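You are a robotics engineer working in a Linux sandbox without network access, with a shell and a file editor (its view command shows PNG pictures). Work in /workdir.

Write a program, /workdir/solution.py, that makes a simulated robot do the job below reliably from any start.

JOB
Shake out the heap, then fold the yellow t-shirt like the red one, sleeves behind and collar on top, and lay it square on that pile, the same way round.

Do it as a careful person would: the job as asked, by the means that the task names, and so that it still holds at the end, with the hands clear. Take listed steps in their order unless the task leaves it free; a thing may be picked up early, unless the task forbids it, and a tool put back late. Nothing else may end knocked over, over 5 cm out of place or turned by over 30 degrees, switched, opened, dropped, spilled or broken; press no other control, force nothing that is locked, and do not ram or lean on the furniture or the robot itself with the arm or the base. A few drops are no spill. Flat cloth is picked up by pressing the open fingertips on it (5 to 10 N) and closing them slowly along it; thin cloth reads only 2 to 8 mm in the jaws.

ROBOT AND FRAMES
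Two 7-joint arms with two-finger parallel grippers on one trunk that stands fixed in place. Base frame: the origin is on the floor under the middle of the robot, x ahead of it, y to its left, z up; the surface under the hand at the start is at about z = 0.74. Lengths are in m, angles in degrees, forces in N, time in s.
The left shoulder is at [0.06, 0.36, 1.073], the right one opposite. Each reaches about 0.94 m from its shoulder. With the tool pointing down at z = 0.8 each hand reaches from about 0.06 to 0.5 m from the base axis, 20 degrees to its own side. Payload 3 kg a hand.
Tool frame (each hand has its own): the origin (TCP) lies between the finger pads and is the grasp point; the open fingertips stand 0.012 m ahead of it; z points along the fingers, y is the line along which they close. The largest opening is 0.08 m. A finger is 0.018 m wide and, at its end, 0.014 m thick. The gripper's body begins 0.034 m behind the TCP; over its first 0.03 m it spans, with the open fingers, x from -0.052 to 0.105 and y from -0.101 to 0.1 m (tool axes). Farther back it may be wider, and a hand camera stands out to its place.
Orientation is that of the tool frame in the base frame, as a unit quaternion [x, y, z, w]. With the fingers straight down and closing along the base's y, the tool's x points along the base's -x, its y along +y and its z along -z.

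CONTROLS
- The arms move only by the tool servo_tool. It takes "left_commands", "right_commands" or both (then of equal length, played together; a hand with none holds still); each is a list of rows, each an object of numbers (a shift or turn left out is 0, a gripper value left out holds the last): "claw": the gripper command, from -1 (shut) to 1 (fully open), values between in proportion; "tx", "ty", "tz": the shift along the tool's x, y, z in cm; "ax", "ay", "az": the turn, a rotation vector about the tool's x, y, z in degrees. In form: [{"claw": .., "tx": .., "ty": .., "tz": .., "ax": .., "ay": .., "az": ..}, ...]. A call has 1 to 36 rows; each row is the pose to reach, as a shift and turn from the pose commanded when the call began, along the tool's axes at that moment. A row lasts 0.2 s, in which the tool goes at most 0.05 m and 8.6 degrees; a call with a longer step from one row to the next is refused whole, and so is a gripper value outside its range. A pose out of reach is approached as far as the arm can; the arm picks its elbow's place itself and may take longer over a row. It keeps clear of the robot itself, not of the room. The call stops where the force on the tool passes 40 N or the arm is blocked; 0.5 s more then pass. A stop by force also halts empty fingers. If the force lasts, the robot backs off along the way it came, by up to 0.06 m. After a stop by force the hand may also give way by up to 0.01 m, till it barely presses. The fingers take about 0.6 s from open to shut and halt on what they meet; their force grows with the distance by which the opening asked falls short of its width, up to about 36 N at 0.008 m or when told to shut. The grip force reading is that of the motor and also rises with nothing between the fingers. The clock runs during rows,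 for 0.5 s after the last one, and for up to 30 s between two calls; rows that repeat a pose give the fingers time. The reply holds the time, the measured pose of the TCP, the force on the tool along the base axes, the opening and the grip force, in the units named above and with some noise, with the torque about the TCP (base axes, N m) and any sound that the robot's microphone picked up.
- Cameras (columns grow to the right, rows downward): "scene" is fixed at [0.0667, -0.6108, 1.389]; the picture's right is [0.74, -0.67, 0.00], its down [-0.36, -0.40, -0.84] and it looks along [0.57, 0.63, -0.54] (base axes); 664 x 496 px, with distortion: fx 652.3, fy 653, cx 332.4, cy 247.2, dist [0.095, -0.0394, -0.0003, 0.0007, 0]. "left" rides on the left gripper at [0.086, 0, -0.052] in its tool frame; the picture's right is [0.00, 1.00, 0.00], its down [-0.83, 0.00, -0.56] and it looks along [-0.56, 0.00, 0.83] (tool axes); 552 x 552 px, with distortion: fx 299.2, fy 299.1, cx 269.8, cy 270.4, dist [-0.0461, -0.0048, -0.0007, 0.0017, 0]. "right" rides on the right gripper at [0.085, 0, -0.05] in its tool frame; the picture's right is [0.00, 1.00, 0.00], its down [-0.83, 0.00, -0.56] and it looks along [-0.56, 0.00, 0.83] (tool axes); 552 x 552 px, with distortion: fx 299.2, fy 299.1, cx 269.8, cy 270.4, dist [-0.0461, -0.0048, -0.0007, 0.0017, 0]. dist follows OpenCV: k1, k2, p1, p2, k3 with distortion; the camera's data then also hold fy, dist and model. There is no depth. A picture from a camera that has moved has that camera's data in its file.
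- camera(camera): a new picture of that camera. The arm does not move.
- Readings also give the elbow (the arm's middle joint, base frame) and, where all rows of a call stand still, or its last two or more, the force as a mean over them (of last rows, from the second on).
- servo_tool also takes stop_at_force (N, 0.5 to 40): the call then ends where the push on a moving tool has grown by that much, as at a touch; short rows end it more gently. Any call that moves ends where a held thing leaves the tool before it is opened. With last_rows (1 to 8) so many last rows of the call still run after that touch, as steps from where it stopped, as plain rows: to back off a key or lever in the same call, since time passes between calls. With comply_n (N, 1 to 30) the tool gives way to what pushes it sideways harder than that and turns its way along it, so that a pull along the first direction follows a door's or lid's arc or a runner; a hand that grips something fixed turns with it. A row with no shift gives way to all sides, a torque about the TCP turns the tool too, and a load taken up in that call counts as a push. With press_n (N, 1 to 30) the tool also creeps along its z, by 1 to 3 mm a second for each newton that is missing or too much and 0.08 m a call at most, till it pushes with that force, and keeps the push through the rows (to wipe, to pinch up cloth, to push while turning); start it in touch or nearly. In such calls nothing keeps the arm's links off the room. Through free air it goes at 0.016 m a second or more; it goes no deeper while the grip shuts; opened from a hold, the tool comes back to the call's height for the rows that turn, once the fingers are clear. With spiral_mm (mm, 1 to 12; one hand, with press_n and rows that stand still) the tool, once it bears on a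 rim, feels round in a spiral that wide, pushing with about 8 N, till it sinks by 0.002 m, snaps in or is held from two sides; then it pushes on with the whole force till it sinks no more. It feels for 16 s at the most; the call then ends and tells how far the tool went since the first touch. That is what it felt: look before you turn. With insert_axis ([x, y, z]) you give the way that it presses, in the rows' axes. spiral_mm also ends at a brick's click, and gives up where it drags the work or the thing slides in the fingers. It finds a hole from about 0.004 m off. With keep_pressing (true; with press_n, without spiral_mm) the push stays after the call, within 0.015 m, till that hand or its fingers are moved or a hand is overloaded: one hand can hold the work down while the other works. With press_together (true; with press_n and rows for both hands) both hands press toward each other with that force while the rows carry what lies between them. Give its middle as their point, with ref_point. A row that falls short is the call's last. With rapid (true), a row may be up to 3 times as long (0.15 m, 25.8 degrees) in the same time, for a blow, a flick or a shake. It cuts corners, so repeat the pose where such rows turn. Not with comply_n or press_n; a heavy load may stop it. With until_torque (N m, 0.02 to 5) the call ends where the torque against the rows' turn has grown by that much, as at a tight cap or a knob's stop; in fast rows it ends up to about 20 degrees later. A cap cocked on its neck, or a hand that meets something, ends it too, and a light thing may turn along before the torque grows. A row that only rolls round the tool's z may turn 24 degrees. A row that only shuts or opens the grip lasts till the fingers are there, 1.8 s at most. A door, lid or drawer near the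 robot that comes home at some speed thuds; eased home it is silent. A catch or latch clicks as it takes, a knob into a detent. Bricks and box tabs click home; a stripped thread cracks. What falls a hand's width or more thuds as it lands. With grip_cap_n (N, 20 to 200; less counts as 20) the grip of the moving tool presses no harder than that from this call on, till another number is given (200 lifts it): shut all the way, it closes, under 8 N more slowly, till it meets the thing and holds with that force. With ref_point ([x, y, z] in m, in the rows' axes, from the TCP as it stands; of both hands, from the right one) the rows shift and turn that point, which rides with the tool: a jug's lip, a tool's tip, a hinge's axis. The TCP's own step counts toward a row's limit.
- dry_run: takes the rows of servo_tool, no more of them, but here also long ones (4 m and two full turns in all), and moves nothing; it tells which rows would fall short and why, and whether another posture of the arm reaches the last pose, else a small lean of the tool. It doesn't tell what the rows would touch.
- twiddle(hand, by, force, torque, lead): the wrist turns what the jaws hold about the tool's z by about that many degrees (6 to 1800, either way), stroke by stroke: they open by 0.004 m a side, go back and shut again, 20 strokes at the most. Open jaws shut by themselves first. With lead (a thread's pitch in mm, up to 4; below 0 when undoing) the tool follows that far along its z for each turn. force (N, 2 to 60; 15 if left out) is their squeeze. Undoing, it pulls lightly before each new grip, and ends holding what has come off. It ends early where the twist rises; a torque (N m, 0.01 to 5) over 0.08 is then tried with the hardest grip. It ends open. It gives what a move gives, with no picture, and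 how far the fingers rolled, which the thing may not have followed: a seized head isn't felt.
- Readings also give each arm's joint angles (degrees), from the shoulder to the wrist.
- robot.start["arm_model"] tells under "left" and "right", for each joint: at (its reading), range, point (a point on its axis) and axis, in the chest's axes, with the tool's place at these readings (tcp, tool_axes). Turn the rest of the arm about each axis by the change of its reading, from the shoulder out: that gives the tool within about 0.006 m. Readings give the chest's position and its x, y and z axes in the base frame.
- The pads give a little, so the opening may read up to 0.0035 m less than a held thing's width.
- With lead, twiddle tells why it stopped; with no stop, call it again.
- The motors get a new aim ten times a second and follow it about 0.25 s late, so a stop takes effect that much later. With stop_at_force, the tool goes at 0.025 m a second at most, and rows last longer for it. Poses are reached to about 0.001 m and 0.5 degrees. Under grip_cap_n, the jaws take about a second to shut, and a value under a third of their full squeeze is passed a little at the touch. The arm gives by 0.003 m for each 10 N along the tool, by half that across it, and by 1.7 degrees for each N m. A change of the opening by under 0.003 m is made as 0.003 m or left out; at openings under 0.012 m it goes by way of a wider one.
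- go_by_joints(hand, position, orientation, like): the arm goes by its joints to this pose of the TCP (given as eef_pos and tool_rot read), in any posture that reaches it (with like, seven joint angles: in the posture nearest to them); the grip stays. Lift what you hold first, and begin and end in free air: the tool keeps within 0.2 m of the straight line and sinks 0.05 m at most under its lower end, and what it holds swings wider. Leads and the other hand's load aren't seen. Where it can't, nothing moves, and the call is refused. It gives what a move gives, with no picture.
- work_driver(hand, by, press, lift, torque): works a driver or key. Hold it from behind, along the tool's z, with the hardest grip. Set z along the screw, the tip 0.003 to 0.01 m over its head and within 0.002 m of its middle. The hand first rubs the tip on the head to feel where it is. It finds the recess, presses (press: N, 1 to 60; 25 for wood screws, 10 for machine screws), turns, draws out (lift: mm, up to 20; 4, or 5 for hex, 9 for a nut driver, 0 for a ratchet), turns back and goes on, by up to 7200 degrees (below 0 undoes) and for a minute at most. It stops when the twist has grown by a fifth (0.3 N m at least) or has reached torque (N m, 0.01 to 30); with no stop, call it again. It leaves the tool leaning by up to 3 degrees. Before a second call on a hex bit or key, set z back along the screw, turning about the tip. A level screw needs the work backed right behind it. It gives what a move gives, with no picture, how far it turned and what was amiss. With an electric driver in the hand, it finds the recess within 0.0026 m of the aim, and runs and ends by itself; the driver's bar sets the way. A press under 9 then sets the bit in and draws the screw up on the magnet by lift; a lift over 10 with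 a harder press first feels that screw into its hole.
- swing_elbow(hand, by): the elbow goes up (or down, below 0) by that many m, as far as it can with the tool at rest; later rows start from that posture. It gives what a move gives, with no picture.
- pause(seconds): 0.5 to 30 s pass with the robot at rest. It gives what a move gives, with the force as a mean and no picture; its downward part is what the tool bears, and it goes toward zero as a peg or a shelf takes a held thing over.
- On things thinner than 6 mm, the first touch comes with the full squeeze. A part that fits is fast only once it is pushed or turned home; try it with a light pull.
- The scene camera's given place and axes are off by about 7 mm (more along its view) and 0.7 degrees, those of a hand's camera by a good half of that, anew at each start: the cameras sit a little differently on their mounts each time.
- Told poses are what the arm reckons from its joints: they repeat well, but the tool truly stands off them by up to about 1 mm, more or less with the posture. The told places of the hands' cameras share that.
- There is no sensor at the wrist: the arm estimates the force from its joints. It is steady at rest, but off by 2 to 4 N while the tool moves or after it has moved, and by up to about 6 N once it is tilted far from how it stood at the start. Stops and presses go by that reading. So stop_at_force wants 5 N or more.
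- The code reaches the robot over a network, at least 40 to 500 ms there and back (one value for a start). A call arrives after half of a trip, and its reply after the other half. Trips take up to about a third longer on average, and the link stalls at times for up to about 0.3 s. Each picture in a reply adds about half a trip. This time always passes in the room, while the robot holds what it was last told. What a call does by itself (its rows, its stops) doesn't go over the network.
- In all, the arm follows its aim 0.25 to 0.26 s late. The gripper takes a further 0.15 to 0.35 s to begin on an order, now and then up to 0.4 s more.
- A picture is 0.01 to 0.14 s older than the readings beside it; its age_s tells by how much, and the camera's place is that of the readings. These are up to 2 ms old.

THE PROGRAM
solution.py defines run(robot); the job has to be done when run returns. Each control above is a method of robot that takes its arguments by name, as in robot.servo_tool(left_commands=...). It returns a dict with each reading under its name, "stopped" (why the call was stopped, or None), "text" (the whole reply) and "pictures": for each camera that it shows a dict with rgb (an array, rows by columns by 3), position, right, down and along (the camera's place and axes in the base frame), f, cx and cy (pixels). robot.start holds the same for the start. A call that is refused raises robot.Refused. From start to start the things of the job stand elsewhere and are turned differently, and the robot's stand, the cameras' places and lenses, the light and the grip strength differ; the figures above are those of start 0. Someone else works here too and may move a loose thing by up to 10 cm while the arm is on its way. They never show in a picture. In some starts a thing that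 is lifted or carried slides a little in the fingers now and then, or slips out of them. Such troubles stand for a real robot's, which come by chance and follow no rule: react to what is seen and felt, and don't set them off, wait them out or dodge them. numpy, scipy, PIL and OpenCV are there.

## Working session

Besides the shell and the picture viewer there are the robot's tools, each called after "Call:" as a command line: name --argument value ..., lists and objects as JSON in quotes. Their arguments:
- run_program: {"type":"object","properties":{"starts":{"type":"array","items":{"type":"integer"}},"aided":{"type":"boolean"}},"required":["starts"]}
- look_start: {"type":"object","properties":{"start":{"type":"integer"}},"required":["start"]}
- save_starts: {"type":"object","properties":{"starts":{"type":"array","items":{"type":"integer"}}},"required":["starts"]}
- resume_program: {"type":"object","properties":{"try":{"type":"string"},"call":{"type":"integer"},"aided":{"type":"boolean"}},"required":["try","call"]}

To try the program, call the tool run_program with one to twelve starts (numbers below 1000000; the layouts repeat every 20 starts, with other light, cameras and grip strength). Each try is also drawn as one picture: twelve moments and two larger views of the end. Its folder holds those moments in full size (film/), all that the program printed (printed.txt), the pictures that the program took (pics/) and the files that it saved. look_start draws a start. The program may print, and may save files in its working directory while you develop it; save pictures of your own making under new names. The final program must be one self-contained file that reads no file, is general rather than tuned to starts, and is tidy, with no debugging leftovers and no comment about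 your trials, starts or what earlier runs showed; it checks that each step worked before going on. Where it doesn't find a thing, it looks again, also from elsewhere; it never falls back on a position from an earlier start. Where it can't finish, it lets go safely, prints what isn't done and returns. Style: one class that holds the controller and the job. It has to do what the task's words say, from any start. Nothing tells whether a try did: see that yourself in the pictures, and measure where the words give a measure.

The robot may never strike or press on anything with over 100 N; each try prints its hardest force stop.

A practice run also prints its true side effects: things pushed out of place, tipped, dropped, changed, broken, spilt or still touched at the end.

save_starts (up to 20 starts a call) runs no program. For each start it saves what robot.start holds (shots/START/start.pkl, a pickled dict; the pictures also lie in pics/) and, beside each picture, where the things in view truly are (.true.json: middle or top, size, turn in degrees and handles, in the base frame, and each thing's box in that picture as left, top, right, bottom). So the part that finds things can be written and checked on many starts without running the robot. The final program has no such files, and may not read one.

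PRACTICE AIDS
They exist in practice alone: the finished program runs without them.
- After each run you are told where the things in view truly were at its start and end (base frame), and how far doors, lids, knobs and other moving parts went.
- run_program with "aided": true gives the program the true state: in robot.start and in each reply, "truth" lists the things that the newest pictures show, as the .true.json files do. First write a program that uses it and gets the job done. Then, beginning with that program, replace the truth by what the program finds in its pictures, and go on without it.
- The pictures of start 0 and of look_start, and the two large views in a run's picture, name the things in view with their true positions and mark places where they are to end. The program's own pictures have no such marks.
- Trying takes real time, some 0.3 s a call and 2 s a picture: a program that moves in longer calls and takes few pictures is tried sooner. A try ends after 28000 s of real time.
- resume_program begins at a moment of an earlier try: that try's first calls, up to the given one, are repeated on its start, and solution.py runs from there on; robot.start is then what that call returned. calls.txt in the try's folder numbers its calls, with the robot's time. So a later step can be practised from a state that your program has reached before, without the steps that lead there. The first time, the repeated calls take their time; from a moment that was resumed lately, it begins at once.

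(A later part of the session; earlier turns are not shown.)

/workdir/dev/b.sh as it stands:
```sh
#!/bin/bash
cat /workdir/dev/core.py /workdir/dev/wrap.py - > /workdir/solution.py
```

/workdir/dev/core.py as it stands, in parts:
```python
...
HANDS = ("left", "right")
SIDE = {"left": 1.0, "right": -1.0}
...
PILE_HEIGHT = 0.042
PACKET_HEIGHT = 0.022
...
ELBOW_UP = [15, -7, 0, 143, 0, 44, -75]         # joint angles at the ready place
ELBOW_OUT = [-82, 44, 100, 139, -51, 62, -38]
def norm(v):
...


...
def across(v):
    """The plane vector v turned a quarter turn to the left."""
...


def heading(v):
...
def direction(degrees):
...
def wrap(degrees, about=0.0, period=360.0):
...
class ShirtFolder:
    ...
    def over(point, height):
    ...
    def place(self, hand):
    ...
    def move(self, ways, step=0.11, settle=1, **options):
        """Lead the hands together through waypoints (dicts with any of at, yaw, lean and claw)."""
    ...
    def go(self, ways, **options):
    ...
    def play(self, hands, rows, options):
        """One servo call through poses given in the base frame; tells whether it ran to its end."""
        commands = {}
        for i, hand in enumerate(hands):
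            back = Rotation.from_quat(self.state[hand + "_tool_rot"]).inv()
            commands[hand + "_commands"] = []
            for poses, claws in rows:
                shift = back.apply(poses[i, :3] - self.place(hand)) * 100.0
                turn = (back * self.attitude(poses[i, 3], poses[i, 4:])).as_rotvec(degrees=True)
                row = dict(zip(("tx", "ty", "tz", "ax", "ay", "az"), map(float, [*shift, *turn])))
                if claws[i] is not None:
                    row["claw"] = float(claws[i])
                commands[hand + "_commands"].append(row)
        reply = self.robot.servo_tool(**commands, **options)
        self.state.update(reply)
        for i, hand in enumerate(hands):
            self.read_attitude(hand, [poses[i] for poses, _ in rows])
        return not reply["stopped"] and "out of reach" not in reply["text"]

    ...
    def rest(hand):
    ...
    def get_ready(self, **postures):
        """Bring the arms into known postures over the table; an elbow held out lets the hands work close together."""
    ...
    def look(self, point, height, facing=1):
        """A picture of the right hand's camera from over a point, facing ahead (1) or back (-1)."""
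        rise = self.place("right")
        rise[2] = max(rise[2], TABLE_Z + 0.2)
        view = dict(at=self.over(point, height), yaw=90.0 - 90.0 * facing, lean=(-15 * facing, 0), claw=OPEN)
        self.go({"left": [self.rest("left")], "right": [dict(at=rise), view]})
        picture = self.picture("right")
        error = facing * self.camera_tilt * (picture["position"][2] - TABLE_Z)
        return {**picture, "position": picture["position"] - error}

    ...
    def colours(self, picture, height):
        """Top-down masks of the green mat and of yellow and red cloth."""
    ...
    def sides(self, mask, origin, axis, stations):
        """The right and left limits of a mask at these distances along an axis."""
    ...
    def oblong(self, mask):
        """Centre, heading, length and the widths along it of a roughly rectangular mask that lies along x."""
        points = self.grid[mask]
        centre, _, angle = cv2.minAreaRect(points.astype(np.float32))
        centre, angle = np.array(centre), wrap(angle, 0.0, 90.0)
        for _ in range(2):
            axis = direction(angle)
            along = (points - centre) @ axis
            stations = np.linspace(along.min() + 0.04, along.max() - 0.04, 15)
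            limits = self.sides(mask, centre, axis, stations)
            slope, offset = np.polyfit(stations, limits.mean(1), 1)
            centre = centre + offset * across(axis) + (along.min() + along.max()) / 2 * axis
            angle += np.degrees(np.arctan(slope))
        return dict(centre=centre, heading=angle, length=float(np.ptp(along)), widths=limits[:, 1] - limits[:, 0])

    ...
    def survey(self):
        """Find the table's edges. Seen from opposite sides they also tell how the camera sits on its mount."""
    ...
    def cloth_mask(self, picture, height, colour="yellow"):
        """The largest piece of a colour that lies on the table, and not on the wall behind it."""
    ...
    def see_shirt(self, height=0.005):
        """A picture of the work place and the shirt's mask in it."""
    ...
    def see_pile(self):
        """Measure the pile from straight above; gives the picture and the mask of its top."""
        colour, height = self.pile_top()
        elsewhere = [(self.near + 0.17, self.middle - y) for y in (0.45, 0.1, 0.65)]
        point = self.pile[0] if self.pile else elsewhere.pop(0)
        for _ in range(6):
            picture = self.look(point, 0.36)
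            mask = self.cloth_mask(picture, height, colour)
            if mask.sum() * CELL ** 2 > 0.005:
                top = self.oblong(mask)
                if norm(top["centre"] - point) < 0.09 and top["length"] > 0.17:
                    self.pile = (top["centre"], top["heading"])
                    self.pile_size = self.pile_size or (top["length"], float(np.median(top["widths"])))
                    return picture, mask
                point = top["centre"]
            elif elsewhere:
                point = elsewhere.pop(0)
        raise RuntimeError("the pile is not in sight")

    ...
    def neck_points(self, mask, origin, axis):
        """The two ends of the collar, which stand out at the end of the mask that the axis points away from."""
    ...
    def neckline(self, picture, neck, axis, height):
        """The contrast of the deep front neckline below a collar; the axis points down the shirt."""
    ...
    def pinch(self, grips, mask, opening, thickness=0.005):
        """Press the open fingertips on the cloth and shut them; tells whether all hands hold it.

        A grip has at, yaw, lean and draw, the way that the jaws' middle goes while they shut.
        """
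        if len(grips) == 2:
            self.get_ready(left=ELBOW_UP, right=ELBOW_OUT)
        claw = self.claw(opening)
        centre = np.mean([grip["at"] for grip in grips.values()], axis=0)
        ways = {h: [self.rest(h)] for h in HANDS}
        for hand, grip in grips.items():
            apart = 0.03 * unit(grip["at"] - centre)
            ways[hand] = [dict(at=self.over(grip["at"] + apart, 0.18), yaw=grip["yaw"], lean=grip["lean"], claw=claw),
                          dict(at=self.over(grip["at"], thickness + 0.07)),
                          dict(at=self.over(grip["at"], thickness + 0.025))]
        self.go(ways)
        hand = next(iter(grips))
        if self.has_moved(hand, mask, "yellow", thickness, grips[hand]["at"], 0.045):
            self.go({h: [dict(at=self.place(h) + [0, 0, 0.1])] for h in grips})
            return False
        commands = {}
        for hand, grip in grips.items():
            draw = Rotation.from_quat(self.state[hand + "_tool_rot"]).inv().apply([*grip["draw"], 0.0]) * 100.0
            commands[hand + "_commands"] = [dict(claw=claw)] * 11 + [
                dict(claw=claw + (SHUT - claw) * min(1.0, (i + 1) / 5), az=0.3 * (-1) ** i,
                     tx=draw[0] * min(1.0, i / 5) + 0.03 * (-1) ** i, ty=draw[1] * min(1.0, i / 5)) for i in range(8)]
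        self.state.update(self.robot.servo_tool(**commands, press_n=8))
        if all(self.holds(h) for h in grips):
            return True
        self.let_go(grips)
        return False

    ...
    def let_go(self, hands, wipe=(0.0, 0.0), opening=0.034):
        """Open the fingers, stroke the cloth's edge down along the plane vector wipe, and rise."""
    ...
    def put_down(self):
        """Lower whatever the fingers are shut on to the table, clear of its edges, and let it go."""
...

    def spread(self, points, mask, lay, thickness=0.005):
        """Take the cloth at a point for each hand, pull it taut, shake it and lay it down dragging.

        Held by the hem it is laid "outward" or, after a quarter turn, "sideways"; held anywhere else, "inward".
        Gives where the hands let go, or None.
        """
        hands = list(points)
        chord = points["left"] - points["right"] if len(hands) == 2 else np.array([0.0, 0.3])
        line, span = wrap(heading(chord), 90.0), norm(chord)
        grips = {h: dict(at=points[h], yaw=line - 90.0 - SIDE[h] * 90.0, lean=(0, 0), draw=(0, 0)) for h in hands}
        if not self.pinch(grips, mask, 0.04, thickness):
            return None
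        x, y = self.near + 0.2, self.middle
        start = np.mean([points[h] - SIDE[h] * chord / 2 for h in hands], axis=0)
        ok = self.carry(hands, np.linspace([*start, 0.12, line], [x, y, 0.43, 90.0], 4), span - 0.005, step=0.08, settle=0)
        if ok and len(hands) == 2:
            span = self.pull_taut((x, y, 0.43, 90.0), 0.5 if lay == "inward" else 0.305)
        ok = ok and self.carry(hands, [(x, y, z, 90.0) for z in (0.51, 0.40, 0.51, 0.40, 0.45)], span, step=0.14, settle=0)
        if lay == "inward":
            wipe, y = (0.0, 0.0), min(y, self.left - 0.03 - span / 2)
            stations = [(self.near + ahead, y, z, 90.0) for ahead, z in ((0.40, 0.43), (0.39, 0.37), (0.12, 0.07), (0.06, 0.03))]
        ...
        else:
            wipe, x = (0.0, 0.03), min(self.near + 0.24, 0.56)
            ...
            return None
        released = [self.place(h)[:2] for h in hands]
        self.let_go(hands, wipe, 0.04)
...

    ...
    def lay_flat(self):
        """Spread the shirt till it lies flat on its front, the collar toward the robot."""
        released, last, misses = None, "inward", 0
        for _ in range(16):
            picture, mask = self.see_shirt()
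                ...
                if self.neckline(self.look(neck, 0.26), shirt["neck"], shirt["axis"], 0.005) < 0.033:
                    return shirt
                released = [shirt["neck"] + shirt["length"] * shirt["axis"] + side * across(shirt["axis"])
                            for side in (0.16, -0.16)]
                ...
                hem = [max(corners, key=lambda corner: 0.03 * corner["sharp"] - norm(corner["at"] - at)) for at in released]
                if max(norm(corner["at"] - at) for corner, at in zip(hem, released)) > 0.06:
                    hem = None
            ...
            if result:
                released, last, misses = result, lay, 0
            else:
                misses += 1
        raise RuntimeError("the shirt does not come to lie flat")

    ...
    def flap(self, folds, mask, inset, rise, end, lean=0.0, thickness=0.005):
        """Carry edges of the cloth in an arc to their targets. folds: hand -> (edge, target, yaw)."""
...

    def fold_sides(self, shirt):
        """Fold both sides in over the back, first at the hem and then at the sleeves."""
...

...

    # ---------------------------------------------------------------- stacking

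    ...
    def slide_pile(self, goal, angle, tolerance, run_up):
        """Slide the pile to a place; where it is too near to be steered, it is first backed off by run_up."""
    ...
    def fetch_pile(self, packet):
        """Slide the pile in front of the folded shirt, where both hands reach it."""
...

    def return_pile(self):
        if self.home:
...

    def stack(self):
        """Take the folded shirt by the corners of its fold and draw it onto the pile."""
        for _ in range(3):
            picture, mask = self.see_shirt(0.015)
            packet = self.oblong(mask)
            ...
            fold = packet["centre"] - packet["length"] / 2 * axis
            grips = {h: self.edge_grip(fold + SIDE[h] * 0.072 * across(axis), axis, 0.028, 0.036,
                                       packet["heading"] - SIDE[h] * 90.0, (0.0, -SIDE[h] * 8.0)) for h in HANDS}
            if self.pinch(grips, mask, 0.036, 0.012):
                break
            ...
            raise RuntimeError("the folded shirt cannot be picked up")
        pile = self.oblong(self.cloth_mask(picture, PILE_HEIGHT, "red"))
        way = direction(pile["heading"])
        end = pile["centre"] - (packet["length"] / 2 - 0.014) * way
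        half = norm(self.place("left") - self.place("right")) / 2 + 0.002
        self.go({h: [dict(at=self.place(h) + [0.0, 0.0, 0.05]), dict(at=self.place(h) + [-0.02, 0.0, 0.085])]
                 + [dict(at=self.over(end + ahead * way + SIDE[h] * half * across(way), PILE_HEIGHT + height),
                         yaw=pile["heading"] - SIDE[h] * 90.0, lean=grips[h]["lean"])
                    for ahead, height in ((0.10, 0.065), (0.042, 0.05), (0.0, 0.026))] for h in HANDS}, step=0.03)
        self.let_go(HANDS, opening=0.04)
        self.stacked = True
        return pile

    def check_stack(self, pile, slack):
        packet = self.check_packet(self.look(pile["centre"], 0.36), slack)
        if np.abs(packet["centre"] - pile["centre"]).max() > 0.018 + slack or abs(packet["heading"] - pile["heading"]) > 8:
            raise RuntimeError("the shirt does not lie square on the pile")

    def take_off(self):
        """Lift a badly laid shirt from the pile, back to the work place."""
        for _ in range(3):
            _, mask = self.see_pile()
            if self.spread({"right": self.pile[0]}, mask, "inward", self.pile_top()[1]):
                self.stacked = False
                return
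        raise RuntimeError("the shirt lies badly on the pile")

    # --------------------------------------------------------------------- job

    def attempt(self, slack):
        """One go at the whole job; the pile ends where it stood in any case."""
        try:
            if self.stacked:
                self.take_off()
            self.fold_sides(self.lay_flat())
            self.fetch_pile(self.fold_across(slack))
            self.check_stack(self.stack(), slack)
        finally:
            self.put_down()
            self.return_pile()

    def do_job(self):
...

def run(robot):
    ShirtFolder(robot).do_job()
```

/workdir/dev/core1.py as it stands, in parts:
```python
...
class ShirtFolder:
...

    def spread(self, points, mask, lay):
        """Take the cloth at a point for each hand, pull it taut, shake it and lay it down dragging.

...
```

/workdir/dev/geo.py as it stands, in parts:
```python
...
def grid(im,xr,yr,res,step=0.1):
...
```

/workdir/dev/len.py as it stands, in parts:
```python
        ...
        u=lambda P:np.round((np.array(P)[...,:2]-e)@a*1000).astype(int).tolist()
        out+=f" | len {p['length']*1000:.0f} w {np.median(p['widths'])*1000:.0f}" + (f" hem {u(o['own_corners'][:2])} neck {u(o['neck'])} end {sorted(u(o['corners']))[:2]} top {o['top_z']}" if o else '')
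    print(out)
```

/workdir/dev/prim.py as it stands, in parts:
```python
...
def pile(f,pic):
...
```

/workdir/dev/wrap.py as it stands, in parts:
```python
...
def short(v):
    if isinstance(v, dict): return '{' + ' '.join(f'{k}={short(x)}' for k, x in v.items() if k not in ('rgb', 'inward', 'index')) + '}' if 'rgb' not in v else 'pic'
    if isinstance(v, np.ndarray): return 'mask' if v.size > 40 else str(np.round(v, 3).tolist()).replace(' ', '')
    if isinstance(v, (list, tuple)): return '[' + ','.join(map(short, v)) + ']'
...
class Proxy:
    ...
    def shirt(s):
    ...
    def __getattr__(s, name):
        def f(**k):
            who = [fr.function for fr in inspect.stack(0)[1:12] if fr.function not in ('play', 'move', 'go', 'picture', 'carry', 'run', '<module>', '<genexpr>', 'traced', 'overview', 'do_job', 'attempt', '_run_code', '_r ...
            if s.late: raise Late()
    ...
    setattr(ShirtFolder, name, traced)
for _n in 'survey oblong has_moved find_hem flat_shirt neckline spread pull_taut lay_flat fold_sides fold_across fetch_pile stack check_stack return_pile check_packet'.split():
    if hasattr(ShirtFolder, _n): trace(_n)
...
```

```bash
cd /workdir; cat dev/kin.py; sed -n 1,200p dev/arm.py | head -90
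```

```text
"""Mock with arm postures: prints the least arm-arm clearance, joint margin and wall/door margin of each call."""
import sys,inspect,numpy as np
sys.path.insert(0,'/workdir/dev')
from mock import Mock,Refused
import arm
from scipy.spatial.transform import Rotation as R
LO=np.array([-164,-99,-164,6,-164,-33,-209.]); HI=np.array([164,99,164,174,164,179,119.])
FOOT=np.array([(-.052,.06,-.05),(-.052,-.06,-.05),(.035,.102,-.05),(.035,-.102,-.05),(-.035,.102,-.05),(-.035,-.102,-.05),(.11,.02,-.06),(.11,-.02,-.06)])
class Kin(Mock):
    def __init__(s,start=0,far=9,left=9,show=0.06):
        super().__init__(start); s.q={h:arm.q_of(h,s.start[h+'_joint angles']) for h in s.p}; s.far=far; s.left=left; s.show=show; s.least=9; s.taut=0.46
        for h in s.p: s.q[h]=arm.servo(h,s.q[h],s.p[h],s.R[h].as_matrix(),it=5)
    def rep(s,*a):
        d=super().rep(*a)
        for h in s.p: d[h+'_joint angles']=arm.reading(h,s.q[h]).tolist(); d[h+'_elbow']=arm.fk(h,s.q[h])[3][:3,3].tolist()
        return d
    def report(s,worst,lim,wall,speed):
        who='/'.join([fr.function for fr in inspect.stack(0)[2:12] if fr.function not in('f','play','move','go','carry','traced','<genexpr>','overview','do_job','<module>')][:3])
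        s.least=min(s.least,worst[0])
        if worst[0]<s.show or lim[0]<4 or wall<0.005 or speed>45:
            print(f'{who:32s} clear {worst[0]:.3f} {worst[1]:11s} at {worst[2]} lim {lim[0]:.0f} {lim[1]} wall {wall:.3f} dq {speed:.0f} sw',*[round(arm.swivel(h,s.q[h])) for h in s.p])
    def servo_tool(s,**k):
        hs=[h for h in s.p if h+'_commands' in k]; p0={h:s.p[h].copy() for h in hs}; R0={h:s.R[h] for h in hs}
        n=len(k[hs[0]+'_commands']); assert 1<=n<=36 and all(len(k[h+'_commands'])==n for h in hs)
        f=3 if k.get('rapid') else 1; assert not(k.get('rapid') and 'press_n' in k)
        worst=(9,'',''); lim=(999,''); wall=9; stop=None; speed=0
        for i in range(n):
            for h in hs:
                r=k[h+'_commands'][i]
                p=p0[h]+R0[h].apply([r.get(a,0)/100 for a in('tx','ty','tz')]); Q=R0[h]*R.from_rotvec([r.get(a,0) for a in('ax','ay','az')],degrees=True)
                if 'press_n' in k: p[2]=0.756
                turn=(s.R[h].inv()*Q).as_rotvec()
                if np.linalg.norm(p-s.p[h])>0.0501*f or np.degrees(np.linalg.norm(turn))>8.6*f: raise Refused(f'long row {i} {p-s.p[h]} {np.degrees(np.linalg.norm(turn))}')
                ax=Q.apply([0,0,1]); a=p-0.207*ax-[0.06,0.36*arm.S[h],1.073]; al=a@ax; st=np.hypot(al,np.linalg.norm(a-al*ax)-0.088)
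                if st>0.718: print('OUT OF REACH',h,p.round(3),round(st,3)); return s.rep(None,'out of reach')
                q0=s.q[h]; m=1+int(np.linalg.norm(p-s.p[h])/.025)
                for t in np.arange(1,m+1)/m: s.q[h]=arm.servo(h,s.q[h],s.p[h]+(p-s.p[h])*t,(s.R[h]*R.from_rotvec(turn*t)).as_matrix())
                speed=max(speed,np.degrees(np.abs(s.q[h]-q0).max())); s.p[h]=p; s.R[h]=Q
                if 'claw' in r: assert -1<=r['claw']<=1; s.g[h]=max(0.003,(r['claw']+1)*0.04)
                j=arm.reading(h,s.q[h]); lo,hi=LO.copy(),HI.copy()
                if h=='right': lo[6],hi[6]=RIGHT7
                g=np.minimum(j-lo,hi-j); lim=min(lim,(g.min(),f'{h[0]}{g.argmin()+1}={j[g.argmin()]:.0f}'))
                P=p+Q.apply(FOOT); wall=min(wall,(s.far-0.11*(P[:,1]>s.left+0.03)-P[:,0]).min())
                P=arm.pts(h,s.q[h])[:7]; r=arm.RAD[:7,None]; wall=min(wall,(np.minimum(s.far-P[...,0],np.hypot(np.maximum(s.far-.11-P[...,0],0),np.maximum(s.left+.04-P[...,1],0)))-r).min())
            worst=min(worst,(*arm.clear(s.q['left'],s.q['right']),f"{s.p['left'].round(2).tolist()}{s.p['right'].round(2).tolist()}".replace(' ','')))
            s.t+=0.2
            if 'stop_at_force' in k and len(hs)==2 and np.linalg.norm(s.p['left']-s.p['right'])>s.taut: stop='force'; break
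        s.t+=0.7; s.report(worst,lim,wall,speed)
        return s.rep(stop)
    def go_by_joints(s,hand,position,orientation,like):
        q=arm.q_of(hand,like); Q=R.from_quat(orientation); T=arm.fk(hand,q)[7]; Q0=R.from_matrix(T[:3,:3])
        for t in np.linspace(.1,1,10): q=arm.servo(hand,q,T[:3,3]+(np.array(position)-T[:3,3])*t,(Q0*R.from_rotvec((Q0.inv()*Q).as_rotvec()*t)).as_matrix())
        s.q[hand]=q; s.p[hand]=np.array(position,float); s.R[hand]=Q; s.t+=2; return s.rep()
RIGHT7=(-209,119)
"""Capsule model of the two arms (standard 7-joint DH) to compare clearances offline."""
import numpy as np
from scipy.spatial.transform import Rotation as R
from scipy.optimize import least_squares
A=[0,0,0,.0825,-.0825,0,.088]; D=[0,0,.316,0,.384,0,0]; AL=np.radians([0,-90,90,90,-90,90,90])
S={'left':1,'right':-1}
def q_of(h,r):
    s=-1 if h=='left' else 1
    return np.radians([s*r[0],r[1],s*r[2],-r[3],s*r[4],180-r[5],s*r[6]])
def reading(h,q):
    q=np.degrees(q); s=-1 if h=='left' else 1
    return np.round([s*q[0],q[1],s*q[2],-q[3],s*q[4],180-q[5],s*q[6]])
def fk(h,q):
    T=np.eye(4); T[:3,3]=[.06,.36*S[h],1.073]; out=[]
    for a,d,al,t in zip(A,D,AL,q):
        ca,sa,ct,st=np.cos(al),np.sin(al),np.cos(t),np.sin(t)
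        T=T@np.array([[ct,-st,0,a],[st*ca,ct*ca,-sa,-d*sa],[st*sa,ct*sa,ca,d*ca],[0,0,0,1]]); out.append(T)
    E=np.diag([-1.,-1,1,1]); E[2,3]=.207
    return out+[T@E]
CAPS=[(2,(0,0,-.22),(0,0,-.07),.06),(3,(0,0,-.06),(0,0,.06),.06),(4,(0,0,-.31),(0,0,-.21),.06),(4,(0,.08,-.2),(0,.08,-.06),.03),(4,(0,.07,0),(0,.085,0),.048),
      (5,(0,0,-.05),(0,0,.01),.05),(6,(0,0,-.045),(0,0,.07),.048),(7,(0,-.075,-.065),(0,.075,-.065),.033),(7,(.03,0,-.08),(.085,0,-.055),.02)]
NAME='upper elbow fore1 fore2 bulge l6 l7 hand cam'.split()
def pts(h,q):
    F=fk(h,q); t=np.linspace(0,1,7)[:,None]
    return np.array([(F[i][:3,:3]@(np.array(a)*(1-t)+np.array(b)*t).T).T+F[i][:3,3] for i,a,b,r in CAPS])
RAD=np.array([c[3] for c in CAPS])
def clear(ql,qr):
    a,b=pts('left',ql),pts('right',qr)
    d=np.linalg.norm(a[:,None,:,None]-b[None,:,None,:],axis=-1).min((2,3))-RAD[:,None]-RAD[None]
    i,j=np.unravel_index(d.argmin(),d.shape); return d.min(),NAME[i]+'-'+NAME[j]
def att(yaw,lean): return (R.from_rotvec([lean[1],-lean[0],0],degrees=True)*R.from_euler('z',yaw,degrees=True)*R.from_quat([0,1,0,0])).as_matrix()
def ik(h,p,yaw,lean,swivel=0):
    M=att(yaw,lean); sh=np.array([.06,.36*S[h],1.073]); az=np.arctan2(p[1]-sh[1],p[0]-sh[0])
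    def res(q):
        F=fk(h,q); w=F[4][:3,3]-sh; e=F[3][:3,3]-sh; n=np.cross(w,[0,0,1]); n/=np.linalg.norm(n); u=np.cross(n,w); u/=np.linalg.norm(u)
        sw=np.arctan2(-S[h]*(e@n),e@u)
        return np.r_[F[7][:3,3]-p,.3*R.from_matrix(F[7][:3,:3]@M.T).as_rotvec(),.1*(sw-np.radians(swivel))]
    r=least_squares(res,[az,.3,0,-2.2,0,2.4,az-np.radians(yaw)])
    return r.x if r.cost<1e-7 else None
if __name__=='__main__':
    import re
    for l in open('/workdir/runs/021_start0/log.txt') if 0 else open(__import__('glob').glob('/workdir/runs/021_*/log.txt')[0]):
        if l.startswith('##'):
            v=[eval(x) for x in re.findall(r'\[[^\]]*\]',l)]; ql,qr=q_of('left',v[0]),q_of('right',v[2])
            F=fk('left',ql)
            print(l[:14],F[7][:3,3].round(3),F[7][:3,0].round(2),fk('right',qr)[7][:3,3].round(3),'%.3f %s'%clear(ql,qr))
def swivel(h,q):
    F=fk(h,q); sh=np.array([.06,.36*S[h],1.073]); w=F[4][:3,3]-sh; e=F[3][:3,3]-sh; n=np.cross(w,[0,0,1]); n/=np.linalg.norm(n); u=np.cross(n,w); u/=np.linalg.norm(u)
    return np.degrees(np.arctan2(-S[h]*(e@n),e@u))
def jac(h,q):
    F=fk(h,q); p=F[7][:3,3]
    return np.array([np.r_[np.cross(T[:3,2],p-T[:3,3]),T[:3,2]] for T in F[:7]]).T,F[7]
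def servo(h,q,p,M,bias=0,q0=None,it=2):
    for _ in range(it):
        J,T=jac(h,q); e=np.r_[p-T[:3,3],R.from_matrix(M@T[:3,:3].T).as_rotvec()]
        P=J.T@np.linalg.inv(J@J.T+1e-5*np.eye(6)); q=q+P@e
        if bias: q=q+(np.eye(7)-P@J)@(bias*(q0-q))
    return q
```

```bash
cd /workdir; grep -h "has_moved\|left the" runs/023_*/log.txt | cut -c1-100 | sort | uniq -c | head; cp dev/core.py dev/core2.py; python - <<'E'
s=open('dev/core.py').read()
def rep(a,b,n=1):
    global s
    assert s.count(a)>=1,a
    s=s.replace(a,b) if n==0 else s.replace(a,b,n)
def between(a,b,new):
    global s
    i=s.index(a); j=s.index(b,i); s=s[:i]+new+s[j:]

rep('''        self.go({"left": [self.rest("left")], "right": [dict(at=rise), view]})
''','''        ways = {"left": [self.rest("left")], "right": [dict(at=rise), view]}
        if not self.move(ways):
            for hand in HANDS:
                self.state.update(self.robot.swing_elbow(hand=hand, by=0.15))
            self.go(ways)
''')
rep('''        if len(grips) == 2:
            self.get_ready(left=ELBOW_UP, right=ELBOW_OUT)
        claw''','''        claw''')
rep('''        commands = {}
        for hand, grip in grips.items():
            draw =''','''        self.move({h: [dict(at=self.over(grip["at"], thickness + 0.0125))] for h, grip in grips.items()}, step=0.01, settle=0)
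        commands = {}
        for hand, grip in grips.items():
            draw =''')
rep("[dict(claw=claw)] * 11","[dict(claw=claw)] * 8")
rep('''    def spread(self, points, mask, lay, thickness=0.005):''','''    def spread(self, points, mask, lay):''')
rep('''        Gives where the hands let go, or None.''','''        Gives where the held corners came to lie, or None.''')
rep('''        if not self.pinch(grips, mask, 0.04, thickness):
            return None
''','''        self.get_ready(left=ELBOW_UP, right=ELBOW_UP if lay == "inward" and span > 0.24 else ELBOW_OUT)
        if not self.pinch(grips, mask, 0.04):
            return None
''')
rep("released = [self.place(h)[:2] for h in hands]","released = [self.place(h)[:2] + wipe for h in hands]")
rep("for corner, at in zip(hem, released)) > 0.06:","for corner, at in zip(hem, released)) > 0.07:")
rep('''        released, last, misses = None, "inward", 0
''','''        released, last, misses, turned = None, "inward", 0, False
''')
rep("                    return shirt\n","                    return {**shirt, \"turned\": turned}\n")
rep('''                released, last, misses = result, lay, 0
''','''                released, last, misses = result, lay, 0
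                turned = lay == "sideways" or turned and lay == "outward"
''')
between("    def fold_sides(self","    # ---------------------------------------------------------------- stacking",'''    def fold_side(self, hand, shirt, mask, part):
        """Fold one side's "hem" or "sleeve" in over the back, or tuck in a "tip" that sticks out.

        Tells whether there was anything to do. On a shirt that was turned over the sleeves lie doubled on top
        and spring back a little, so they are folded deeper.
        """
        neck, axis, out = shirt["neck"], shirt["axis"], SIDE[hand] * across(shirt["axis"])
        stations = {"hem": [shirt["length"] - 0.04], "sleeve": [0.135, 0.145], "tip": np.linspace(0.05, 0.23, 19)}[part]
        reach = np.abs(self.sides(mask, neck, axis, stations)[:, int(hand == "left")])
        station, width = stations[reach.argmax()], reach.max() - 0.003
        fold = self.pile_size[1] / 2 + 0.004
        if part == "tip":
            fold = np.abs(self.sides(mask, neck, axis, [0.25, 0.28])[:, int(hand == "left")]).mean()
            needed, inset, target = width > fold + 0.012, np.clip(width - fold, 0.018, 0.03), station * axis
        elif part == "sleeve":
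            needed, inset = width > fold + 0.045, 0.03
            target = 0.11 * axis + (2 * (fold - 0.007 * shirt["turned"]) - width) * out
        else:
            needed, inset, target = width > fold + 0.04, 0.03, station * axis + (2 * fold - width) * out
        if needed:
            self.flap({hand: (neck + station * axis + width * out, neck + target, heading(axis))}, mask, inset, 0.85, 0.012)
        return needed

    def fold_sides(self, shirt):
        """Fold both sides in over the back, first at the hem and then at the sleeves."""
        self.get_ready(right=ELBOW_UP)
        for _ in range(7):
            _, mask = self.see_shirt()
            if norm(np.mean(self.neck_points(mask, shirt["neck"], shirt["axis"]), axis=0) - shirt["neck"]) > 0.025:
                raise RuntimeError("the shirt has shifted")
            if not any(sum(self.fold_side(hand, shirt, mask, part) for hand in HANDS) for part in ("hem", "sleeve", "tip")):
                return

    def check_shape(self, picture, height, lengths, slack):
        """Measure the folded shirt, and make sure that it has the pile's width, straight sides and its collar in the middle."""
        mask = self.cloth_mask(picture, height)
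        shape = self.oblong(mask)
        excess = shape["limits"] - self.pile_size[1] / 2
        if not (-0.005 - slack < np.median(excess.sum(1)) < 0.027 + slack and lengths[0] - slack < shape["length"] < lengths[1] + slack):
            raise RuntimeError("the fold has not the size of the pile")
        if (excess.max(0) - np.median(excess, axis=0)).max() > 0.013 + slack or np.ptp(excess.sum(1)) > 0.035 + slack:
            raise RuntimeError("the fold is not square")
        return {**shape, "mask": mask}

    def fold_across(self, slack):
        """Carry the collar end over the hem, which brings the front up."""
        for _ in range(4):
            picture, mask = self.see_shirt(0.012)
            if self.oblong(mask)["length"] < 0.39:
                return self.check_shape(picture, PACKET_HEIGHT, self.pile_size[0] + np.array([-0.022, 0.03]), slack + 0.004)
            strip = self.check_shape(picture, 0.012, (0.39, 0.47), slack)
            axis = direction(strip["heading"])
            half = strip["length"] / 2 * axis
            folds = {h: (strip["centre"] - half + 0.015 * axis + SIDE[h] * 0.07 * across(axis),
                         strip["centre"] + half + 0.014 * axis + SIDE[h] * 0.073 * across(axis),
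                         strip["heading"] - SIDE[h] * 90.0) for h in HANDS}
            self.get_ready(left=ELBOW_UP, right=ELBOW_OUT)
            self.flap(folds, mask, 0.036, 0.6, 0.018, lean=8.0, thickness=0.008)
        raise RuntimeError("the collar end cannot be picked up")

''')
rep('''        """Centre, heading, length and the widths along it of a roughly rectangular mask that lies along x."""''','''        """Centre, heading, length and the reach to both sides along it of a roughly rectangular mask that lies along x."""''')
rep('''        for _ in range(2):
            axis = direction(angle)''','''        for _ in range(3):
            axis = direction(angle)''')
rep("length=float(np.ptp(along)), widths=limits[:, 1] - limits[:, 0])","length=float(np.ptp(along)), limits=limits * [-1, 1])")
rep('float(np.median(top["widths"]))','float(np.median(top["limits"].sum(1)))')
rep('''if norm(top["centre"] - point) < 0.09 and top["length"] > 0.17:''','''if norm(top["centre"] - point) < 0.09 and 0.17 < top["length"] < 0.3:''')
rep('''            if self.pinch(grips, mask, 0.036, 0.012):''','''            self.get_ready(left=ELBOW_UP, right=ELBOW_OUT)
            if self.pinch(grips, mask, 0.036, 0.012):''')
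rep('fold + SIDE[h] * 0.072 * across(axis)','fold + SIDE[h] * 0.07 * across(axis)')
between('''        pile = self.oblong(self.cloth_mask(picture, PILE_HEIGHT, "red"))''','def run(robot)','''        pile = self.oblong(self.cloth_mask(picture, PILE_HEIGHT, "red"))
        self.pile, way = (pile["centre"], pile["heading"]), direction(pile["heading"])
        end = pile["centre"] - (self.pile_size[0] / 2 - 0.011) * way
        half = norm(self.place("left") - self.place("right")) / 2 + 0.002
        self.go({h: [dict(at=self.place(h) + [0.0, 0.0, 0.05]), dict(at=self.place(h) + [-0.02, 0.0, 0.085])]
                 + [dict(at=self.over(end + ahead * way + SIDE[h] * half * across(way), PILE_HEIGHT + height),
                         yaw=pile["heading"] - SIDE[h] * 90.0, lean=grips[h]["lean"])
                    for ahead, height in ((0.10, 0.065), (0.042, 0.05), (0.0, 0.026))] for h in HANDS}, step=0.03)
        self.let_go(HANDS, opening=0.04)

    def check_stack(self, slack):
        """Make sure that the shirt covers the pile, neatly folded and with its collar on top."""
        self.stacked = False
        picture, height = self.look(self.pile[0], 0.36), PILE_HEIGHT + PACKET_HEIGHT - 0.004
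        packet = self.check_shape(picture, height, self.pile_size[0] + np.array([-0.012, 0.028]), slack + 0.002)
        way = direction(packet["heading"])
        red = self.grid[self.colours(picture, PILE_HEIGHT)["red"]] - packet["centre"]
        beyond = (np.abs(red @ np.c_[way, across(way)]) - np.divide(self.pile_size, 2)).max(1)
        if np.count_nonzero((beyond > 0.016 + slack) & (beyond < 0.1)) > 25:
            raise RuntimeError("the shirt does not lie square on the pile")
        neck = np.mean(self.neck_points(packet["mask"], packet["centre"], -way), axis=0)
        if (abs((neck - packet["centre"]) @ across(way)) > 0.018 + slack
                or self.neckline(picture, neck, -way, height + 0.004) < 0.045 - slack):
            raise RuntimeError("the collar does not show in the middle")
        self.stacked = True

    def uncover_pile(self):
        """Lift a badly laid shirt from the pile, back to the work place."""
        for _ in range(4):
            mask = self.cloth_mask(self.look(self.pile[0], 0.36), PILE_HEIGHT + 0.012)
            points = self.grid[cv2.erode(mask.astype(np.uint8), np.ones((11, 11), np.uint8)) > 0]
            distance = np.linalg.norm(points - self.pile[0], axis=1)
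            if not (distance < 0.095).any():
                return
            self.get_ready(right=ELBOW_UP)
            grip = dict(at=points[distance.argmin()], yaw=0.0, lean=(0, 0), draw=(0, 0))
            if self.pinch({"right": grip}, mask, 0.04, PILE_HEIGHT + 0.01):
                spot = (self.near + 0.38, self.middle)
                self.move({"right": [dict(at=self.over(at, height)) for at, height in
                                     ((grip["at"], 0.42), (spot, 0.42), (spot, 0.1))]}, step=0.07)
                self.let_go(["right"])
        raise RuntimeError("the shirt lies badly on the pile")

    # --------------------------------------------------------------------- job

    def restore_pile(self):
        """Have the pile where it stood at first, with nothing on it but a neatly folded shirt."""
        if self.pile is None:
            self.survey()
            self.see_pile()
        elif not self.stacked:
            self.uncover_pile()
        if self.home:
            self.slide_pile(*self.home, 0.025, 0.22)
            self.home = None

    def finish(self, slack):
        """Do what is left of the job; slack widens the tolerances."""
        self.restore_pile()
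        if not self.stacked:
            self.fold_sides(self.lay_flat())
            self.fetch_pile(self.fold_across(slack))
            self.stack()
            self.check_stack(slack)
            self.restore_pile()
        self.check_stack(slack + 0.004)

    def succeeds(self, step, *arguments):
        """Run a step; after a failure the hands let go."""
        try:
            step(*arguments)
            return True
        except (RuntimeError, self.robot.Refused) as trouble:
            print("Trouble:", trouble)
            self.put_down()
            return False

    def do_job(self):
        if any(self.succeeds(self.finish, slack) for slack in (0.0, 0.0, 0.003, 0.006, 0.012)):
            print("Done: the yellow t-shirt lies folded on the pile.")
        else:
            print("Not done: the yellow t-shirt does not lie neatly folded on the pile.")
            if not self.succeeds(self.restore_pile):
                print("Not done: the pile may not stand where it stood.")
        self.move({h: [dict(at=self.place(h) + [0, 0, 0.03]), self.rest(h)] for h in HANDS})


''')
between("    def return_pile(self):","    def stack(self):","")
open('dev/core.py','w').write(s)
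s=open('dev/wrap.py').read().replace("check_stack return_pile check_packet","check_stack restore_pile uncover_pile check_shape").replace("'survey oblong ","'survey ").replace("'attempt',","'finish', 'succeeds',")
s=s.replace("if isinstance(v, np.ndarray): return","if isinstance(v, np.ndarray) and v.shape == (15, 2): return '|'.join(','.join(f'{x*1000:.0f}' for x in c[::2]) for c in v.T[::-1])\n    if isinstance(v, np.ndarray): return")
open('dev/wrap.py','w').write(s)
for p in ('dev/len.py',):
    s=open(p).read().replace("np.median(p['widths'])","np.median(p['limits'].sum(1))"); open(p,'w').write(s)
E
dev/b.sh </dev/null; python dev/mock2.py 0.316 0.166 -0.62 2>&1 | tail -20
```

```text
      8   = has_moved [right,yellow] True
      1 104 CAM 26 left has_moved/pinch/flap 0.55 top 0.777 [[0.752, -0.061, 0.747], [0.745, -0.08, 0.756], 
      1 106 CAM 29 left has_moved/pinch/stack 0.3 top 0.777 [[0.705, 0.026, 0.752], [0.706, -0.041, 0.75], [
      1 107 CAM 27 right has_moved/push_pile/slide_pile 0.29 top 0.783 [[0.704, 0.028, 0.754], [0.707, -0.04
      1 109 CAM 28 right has_moved/push_pile/slide_pile 0.26 top 0.788 [[0.69, -0.018, 0.752], [0.711, -0.05
      1 110 CAM 30 right has_moved/push_pile/slide_pile 0.28 top 0.813 [[0.427, 0.018, 0.79], [0.421, -0.039
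      1 112 CAM 30 right has_moved/push_pile/slide_pile 0.28 top 0.818 [[0.493, 0.01, 0.798], [0.48, -0.06, 
      1 112 CAM 32 right has_moved/push_pile/slide_pile 0.28 top 0.814 [[0.494, -0.018, 0.794], [0.5, -0.056
      1 115 CAM 25 left has_moved/pinch/flap 0.94 top 0.782 [[0.709, 0.154, 0.743], [0.699, -0.164, 0.746], 
      1 115 CAM 29 right has_moved/push_pile/slide_pile 0.29 top 0.78 [[0.754, -0.062, 0.746], [0.747, -0.08
look/see_shirt/lay_flat          clear 0.268 l7-bulge    at [0.68,0.15,0.93][0.76,-0.22,0.9] lim 22 l4=152 wall -0.003 dq 29 sw 7 34
Trouble: the collar does not show in the middle
Trouble: the shirt lies badly on the pile
Traceback (most recent call last):
  File "/workdir/dev/mock2.py", line 37, in <module>
    f.do_job(); print('stage',W['stage'],'time',m.t,'least clearance',m.least)
    ~~~~~~~~^^
  File "solution.py", line 814, in do_job
  File "solution.py", line 814, in <genexpr>
  File "solution.py", line 806, in succeeds
  File "solution.py", line 794, in finish
  File "solution.py", line 866, in traced
  File "solution.py", line 787, in restore_pile
  File "solution.py", line 866, in traced
  File "solution.py", line 774, in uncover_pile
  File "solution.py", line 136, in move
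  File "solution.py", line 136, in <genexpr>
  File "solution.py", line 155, in play
  File "solution.py", line 847, in f
Late
```

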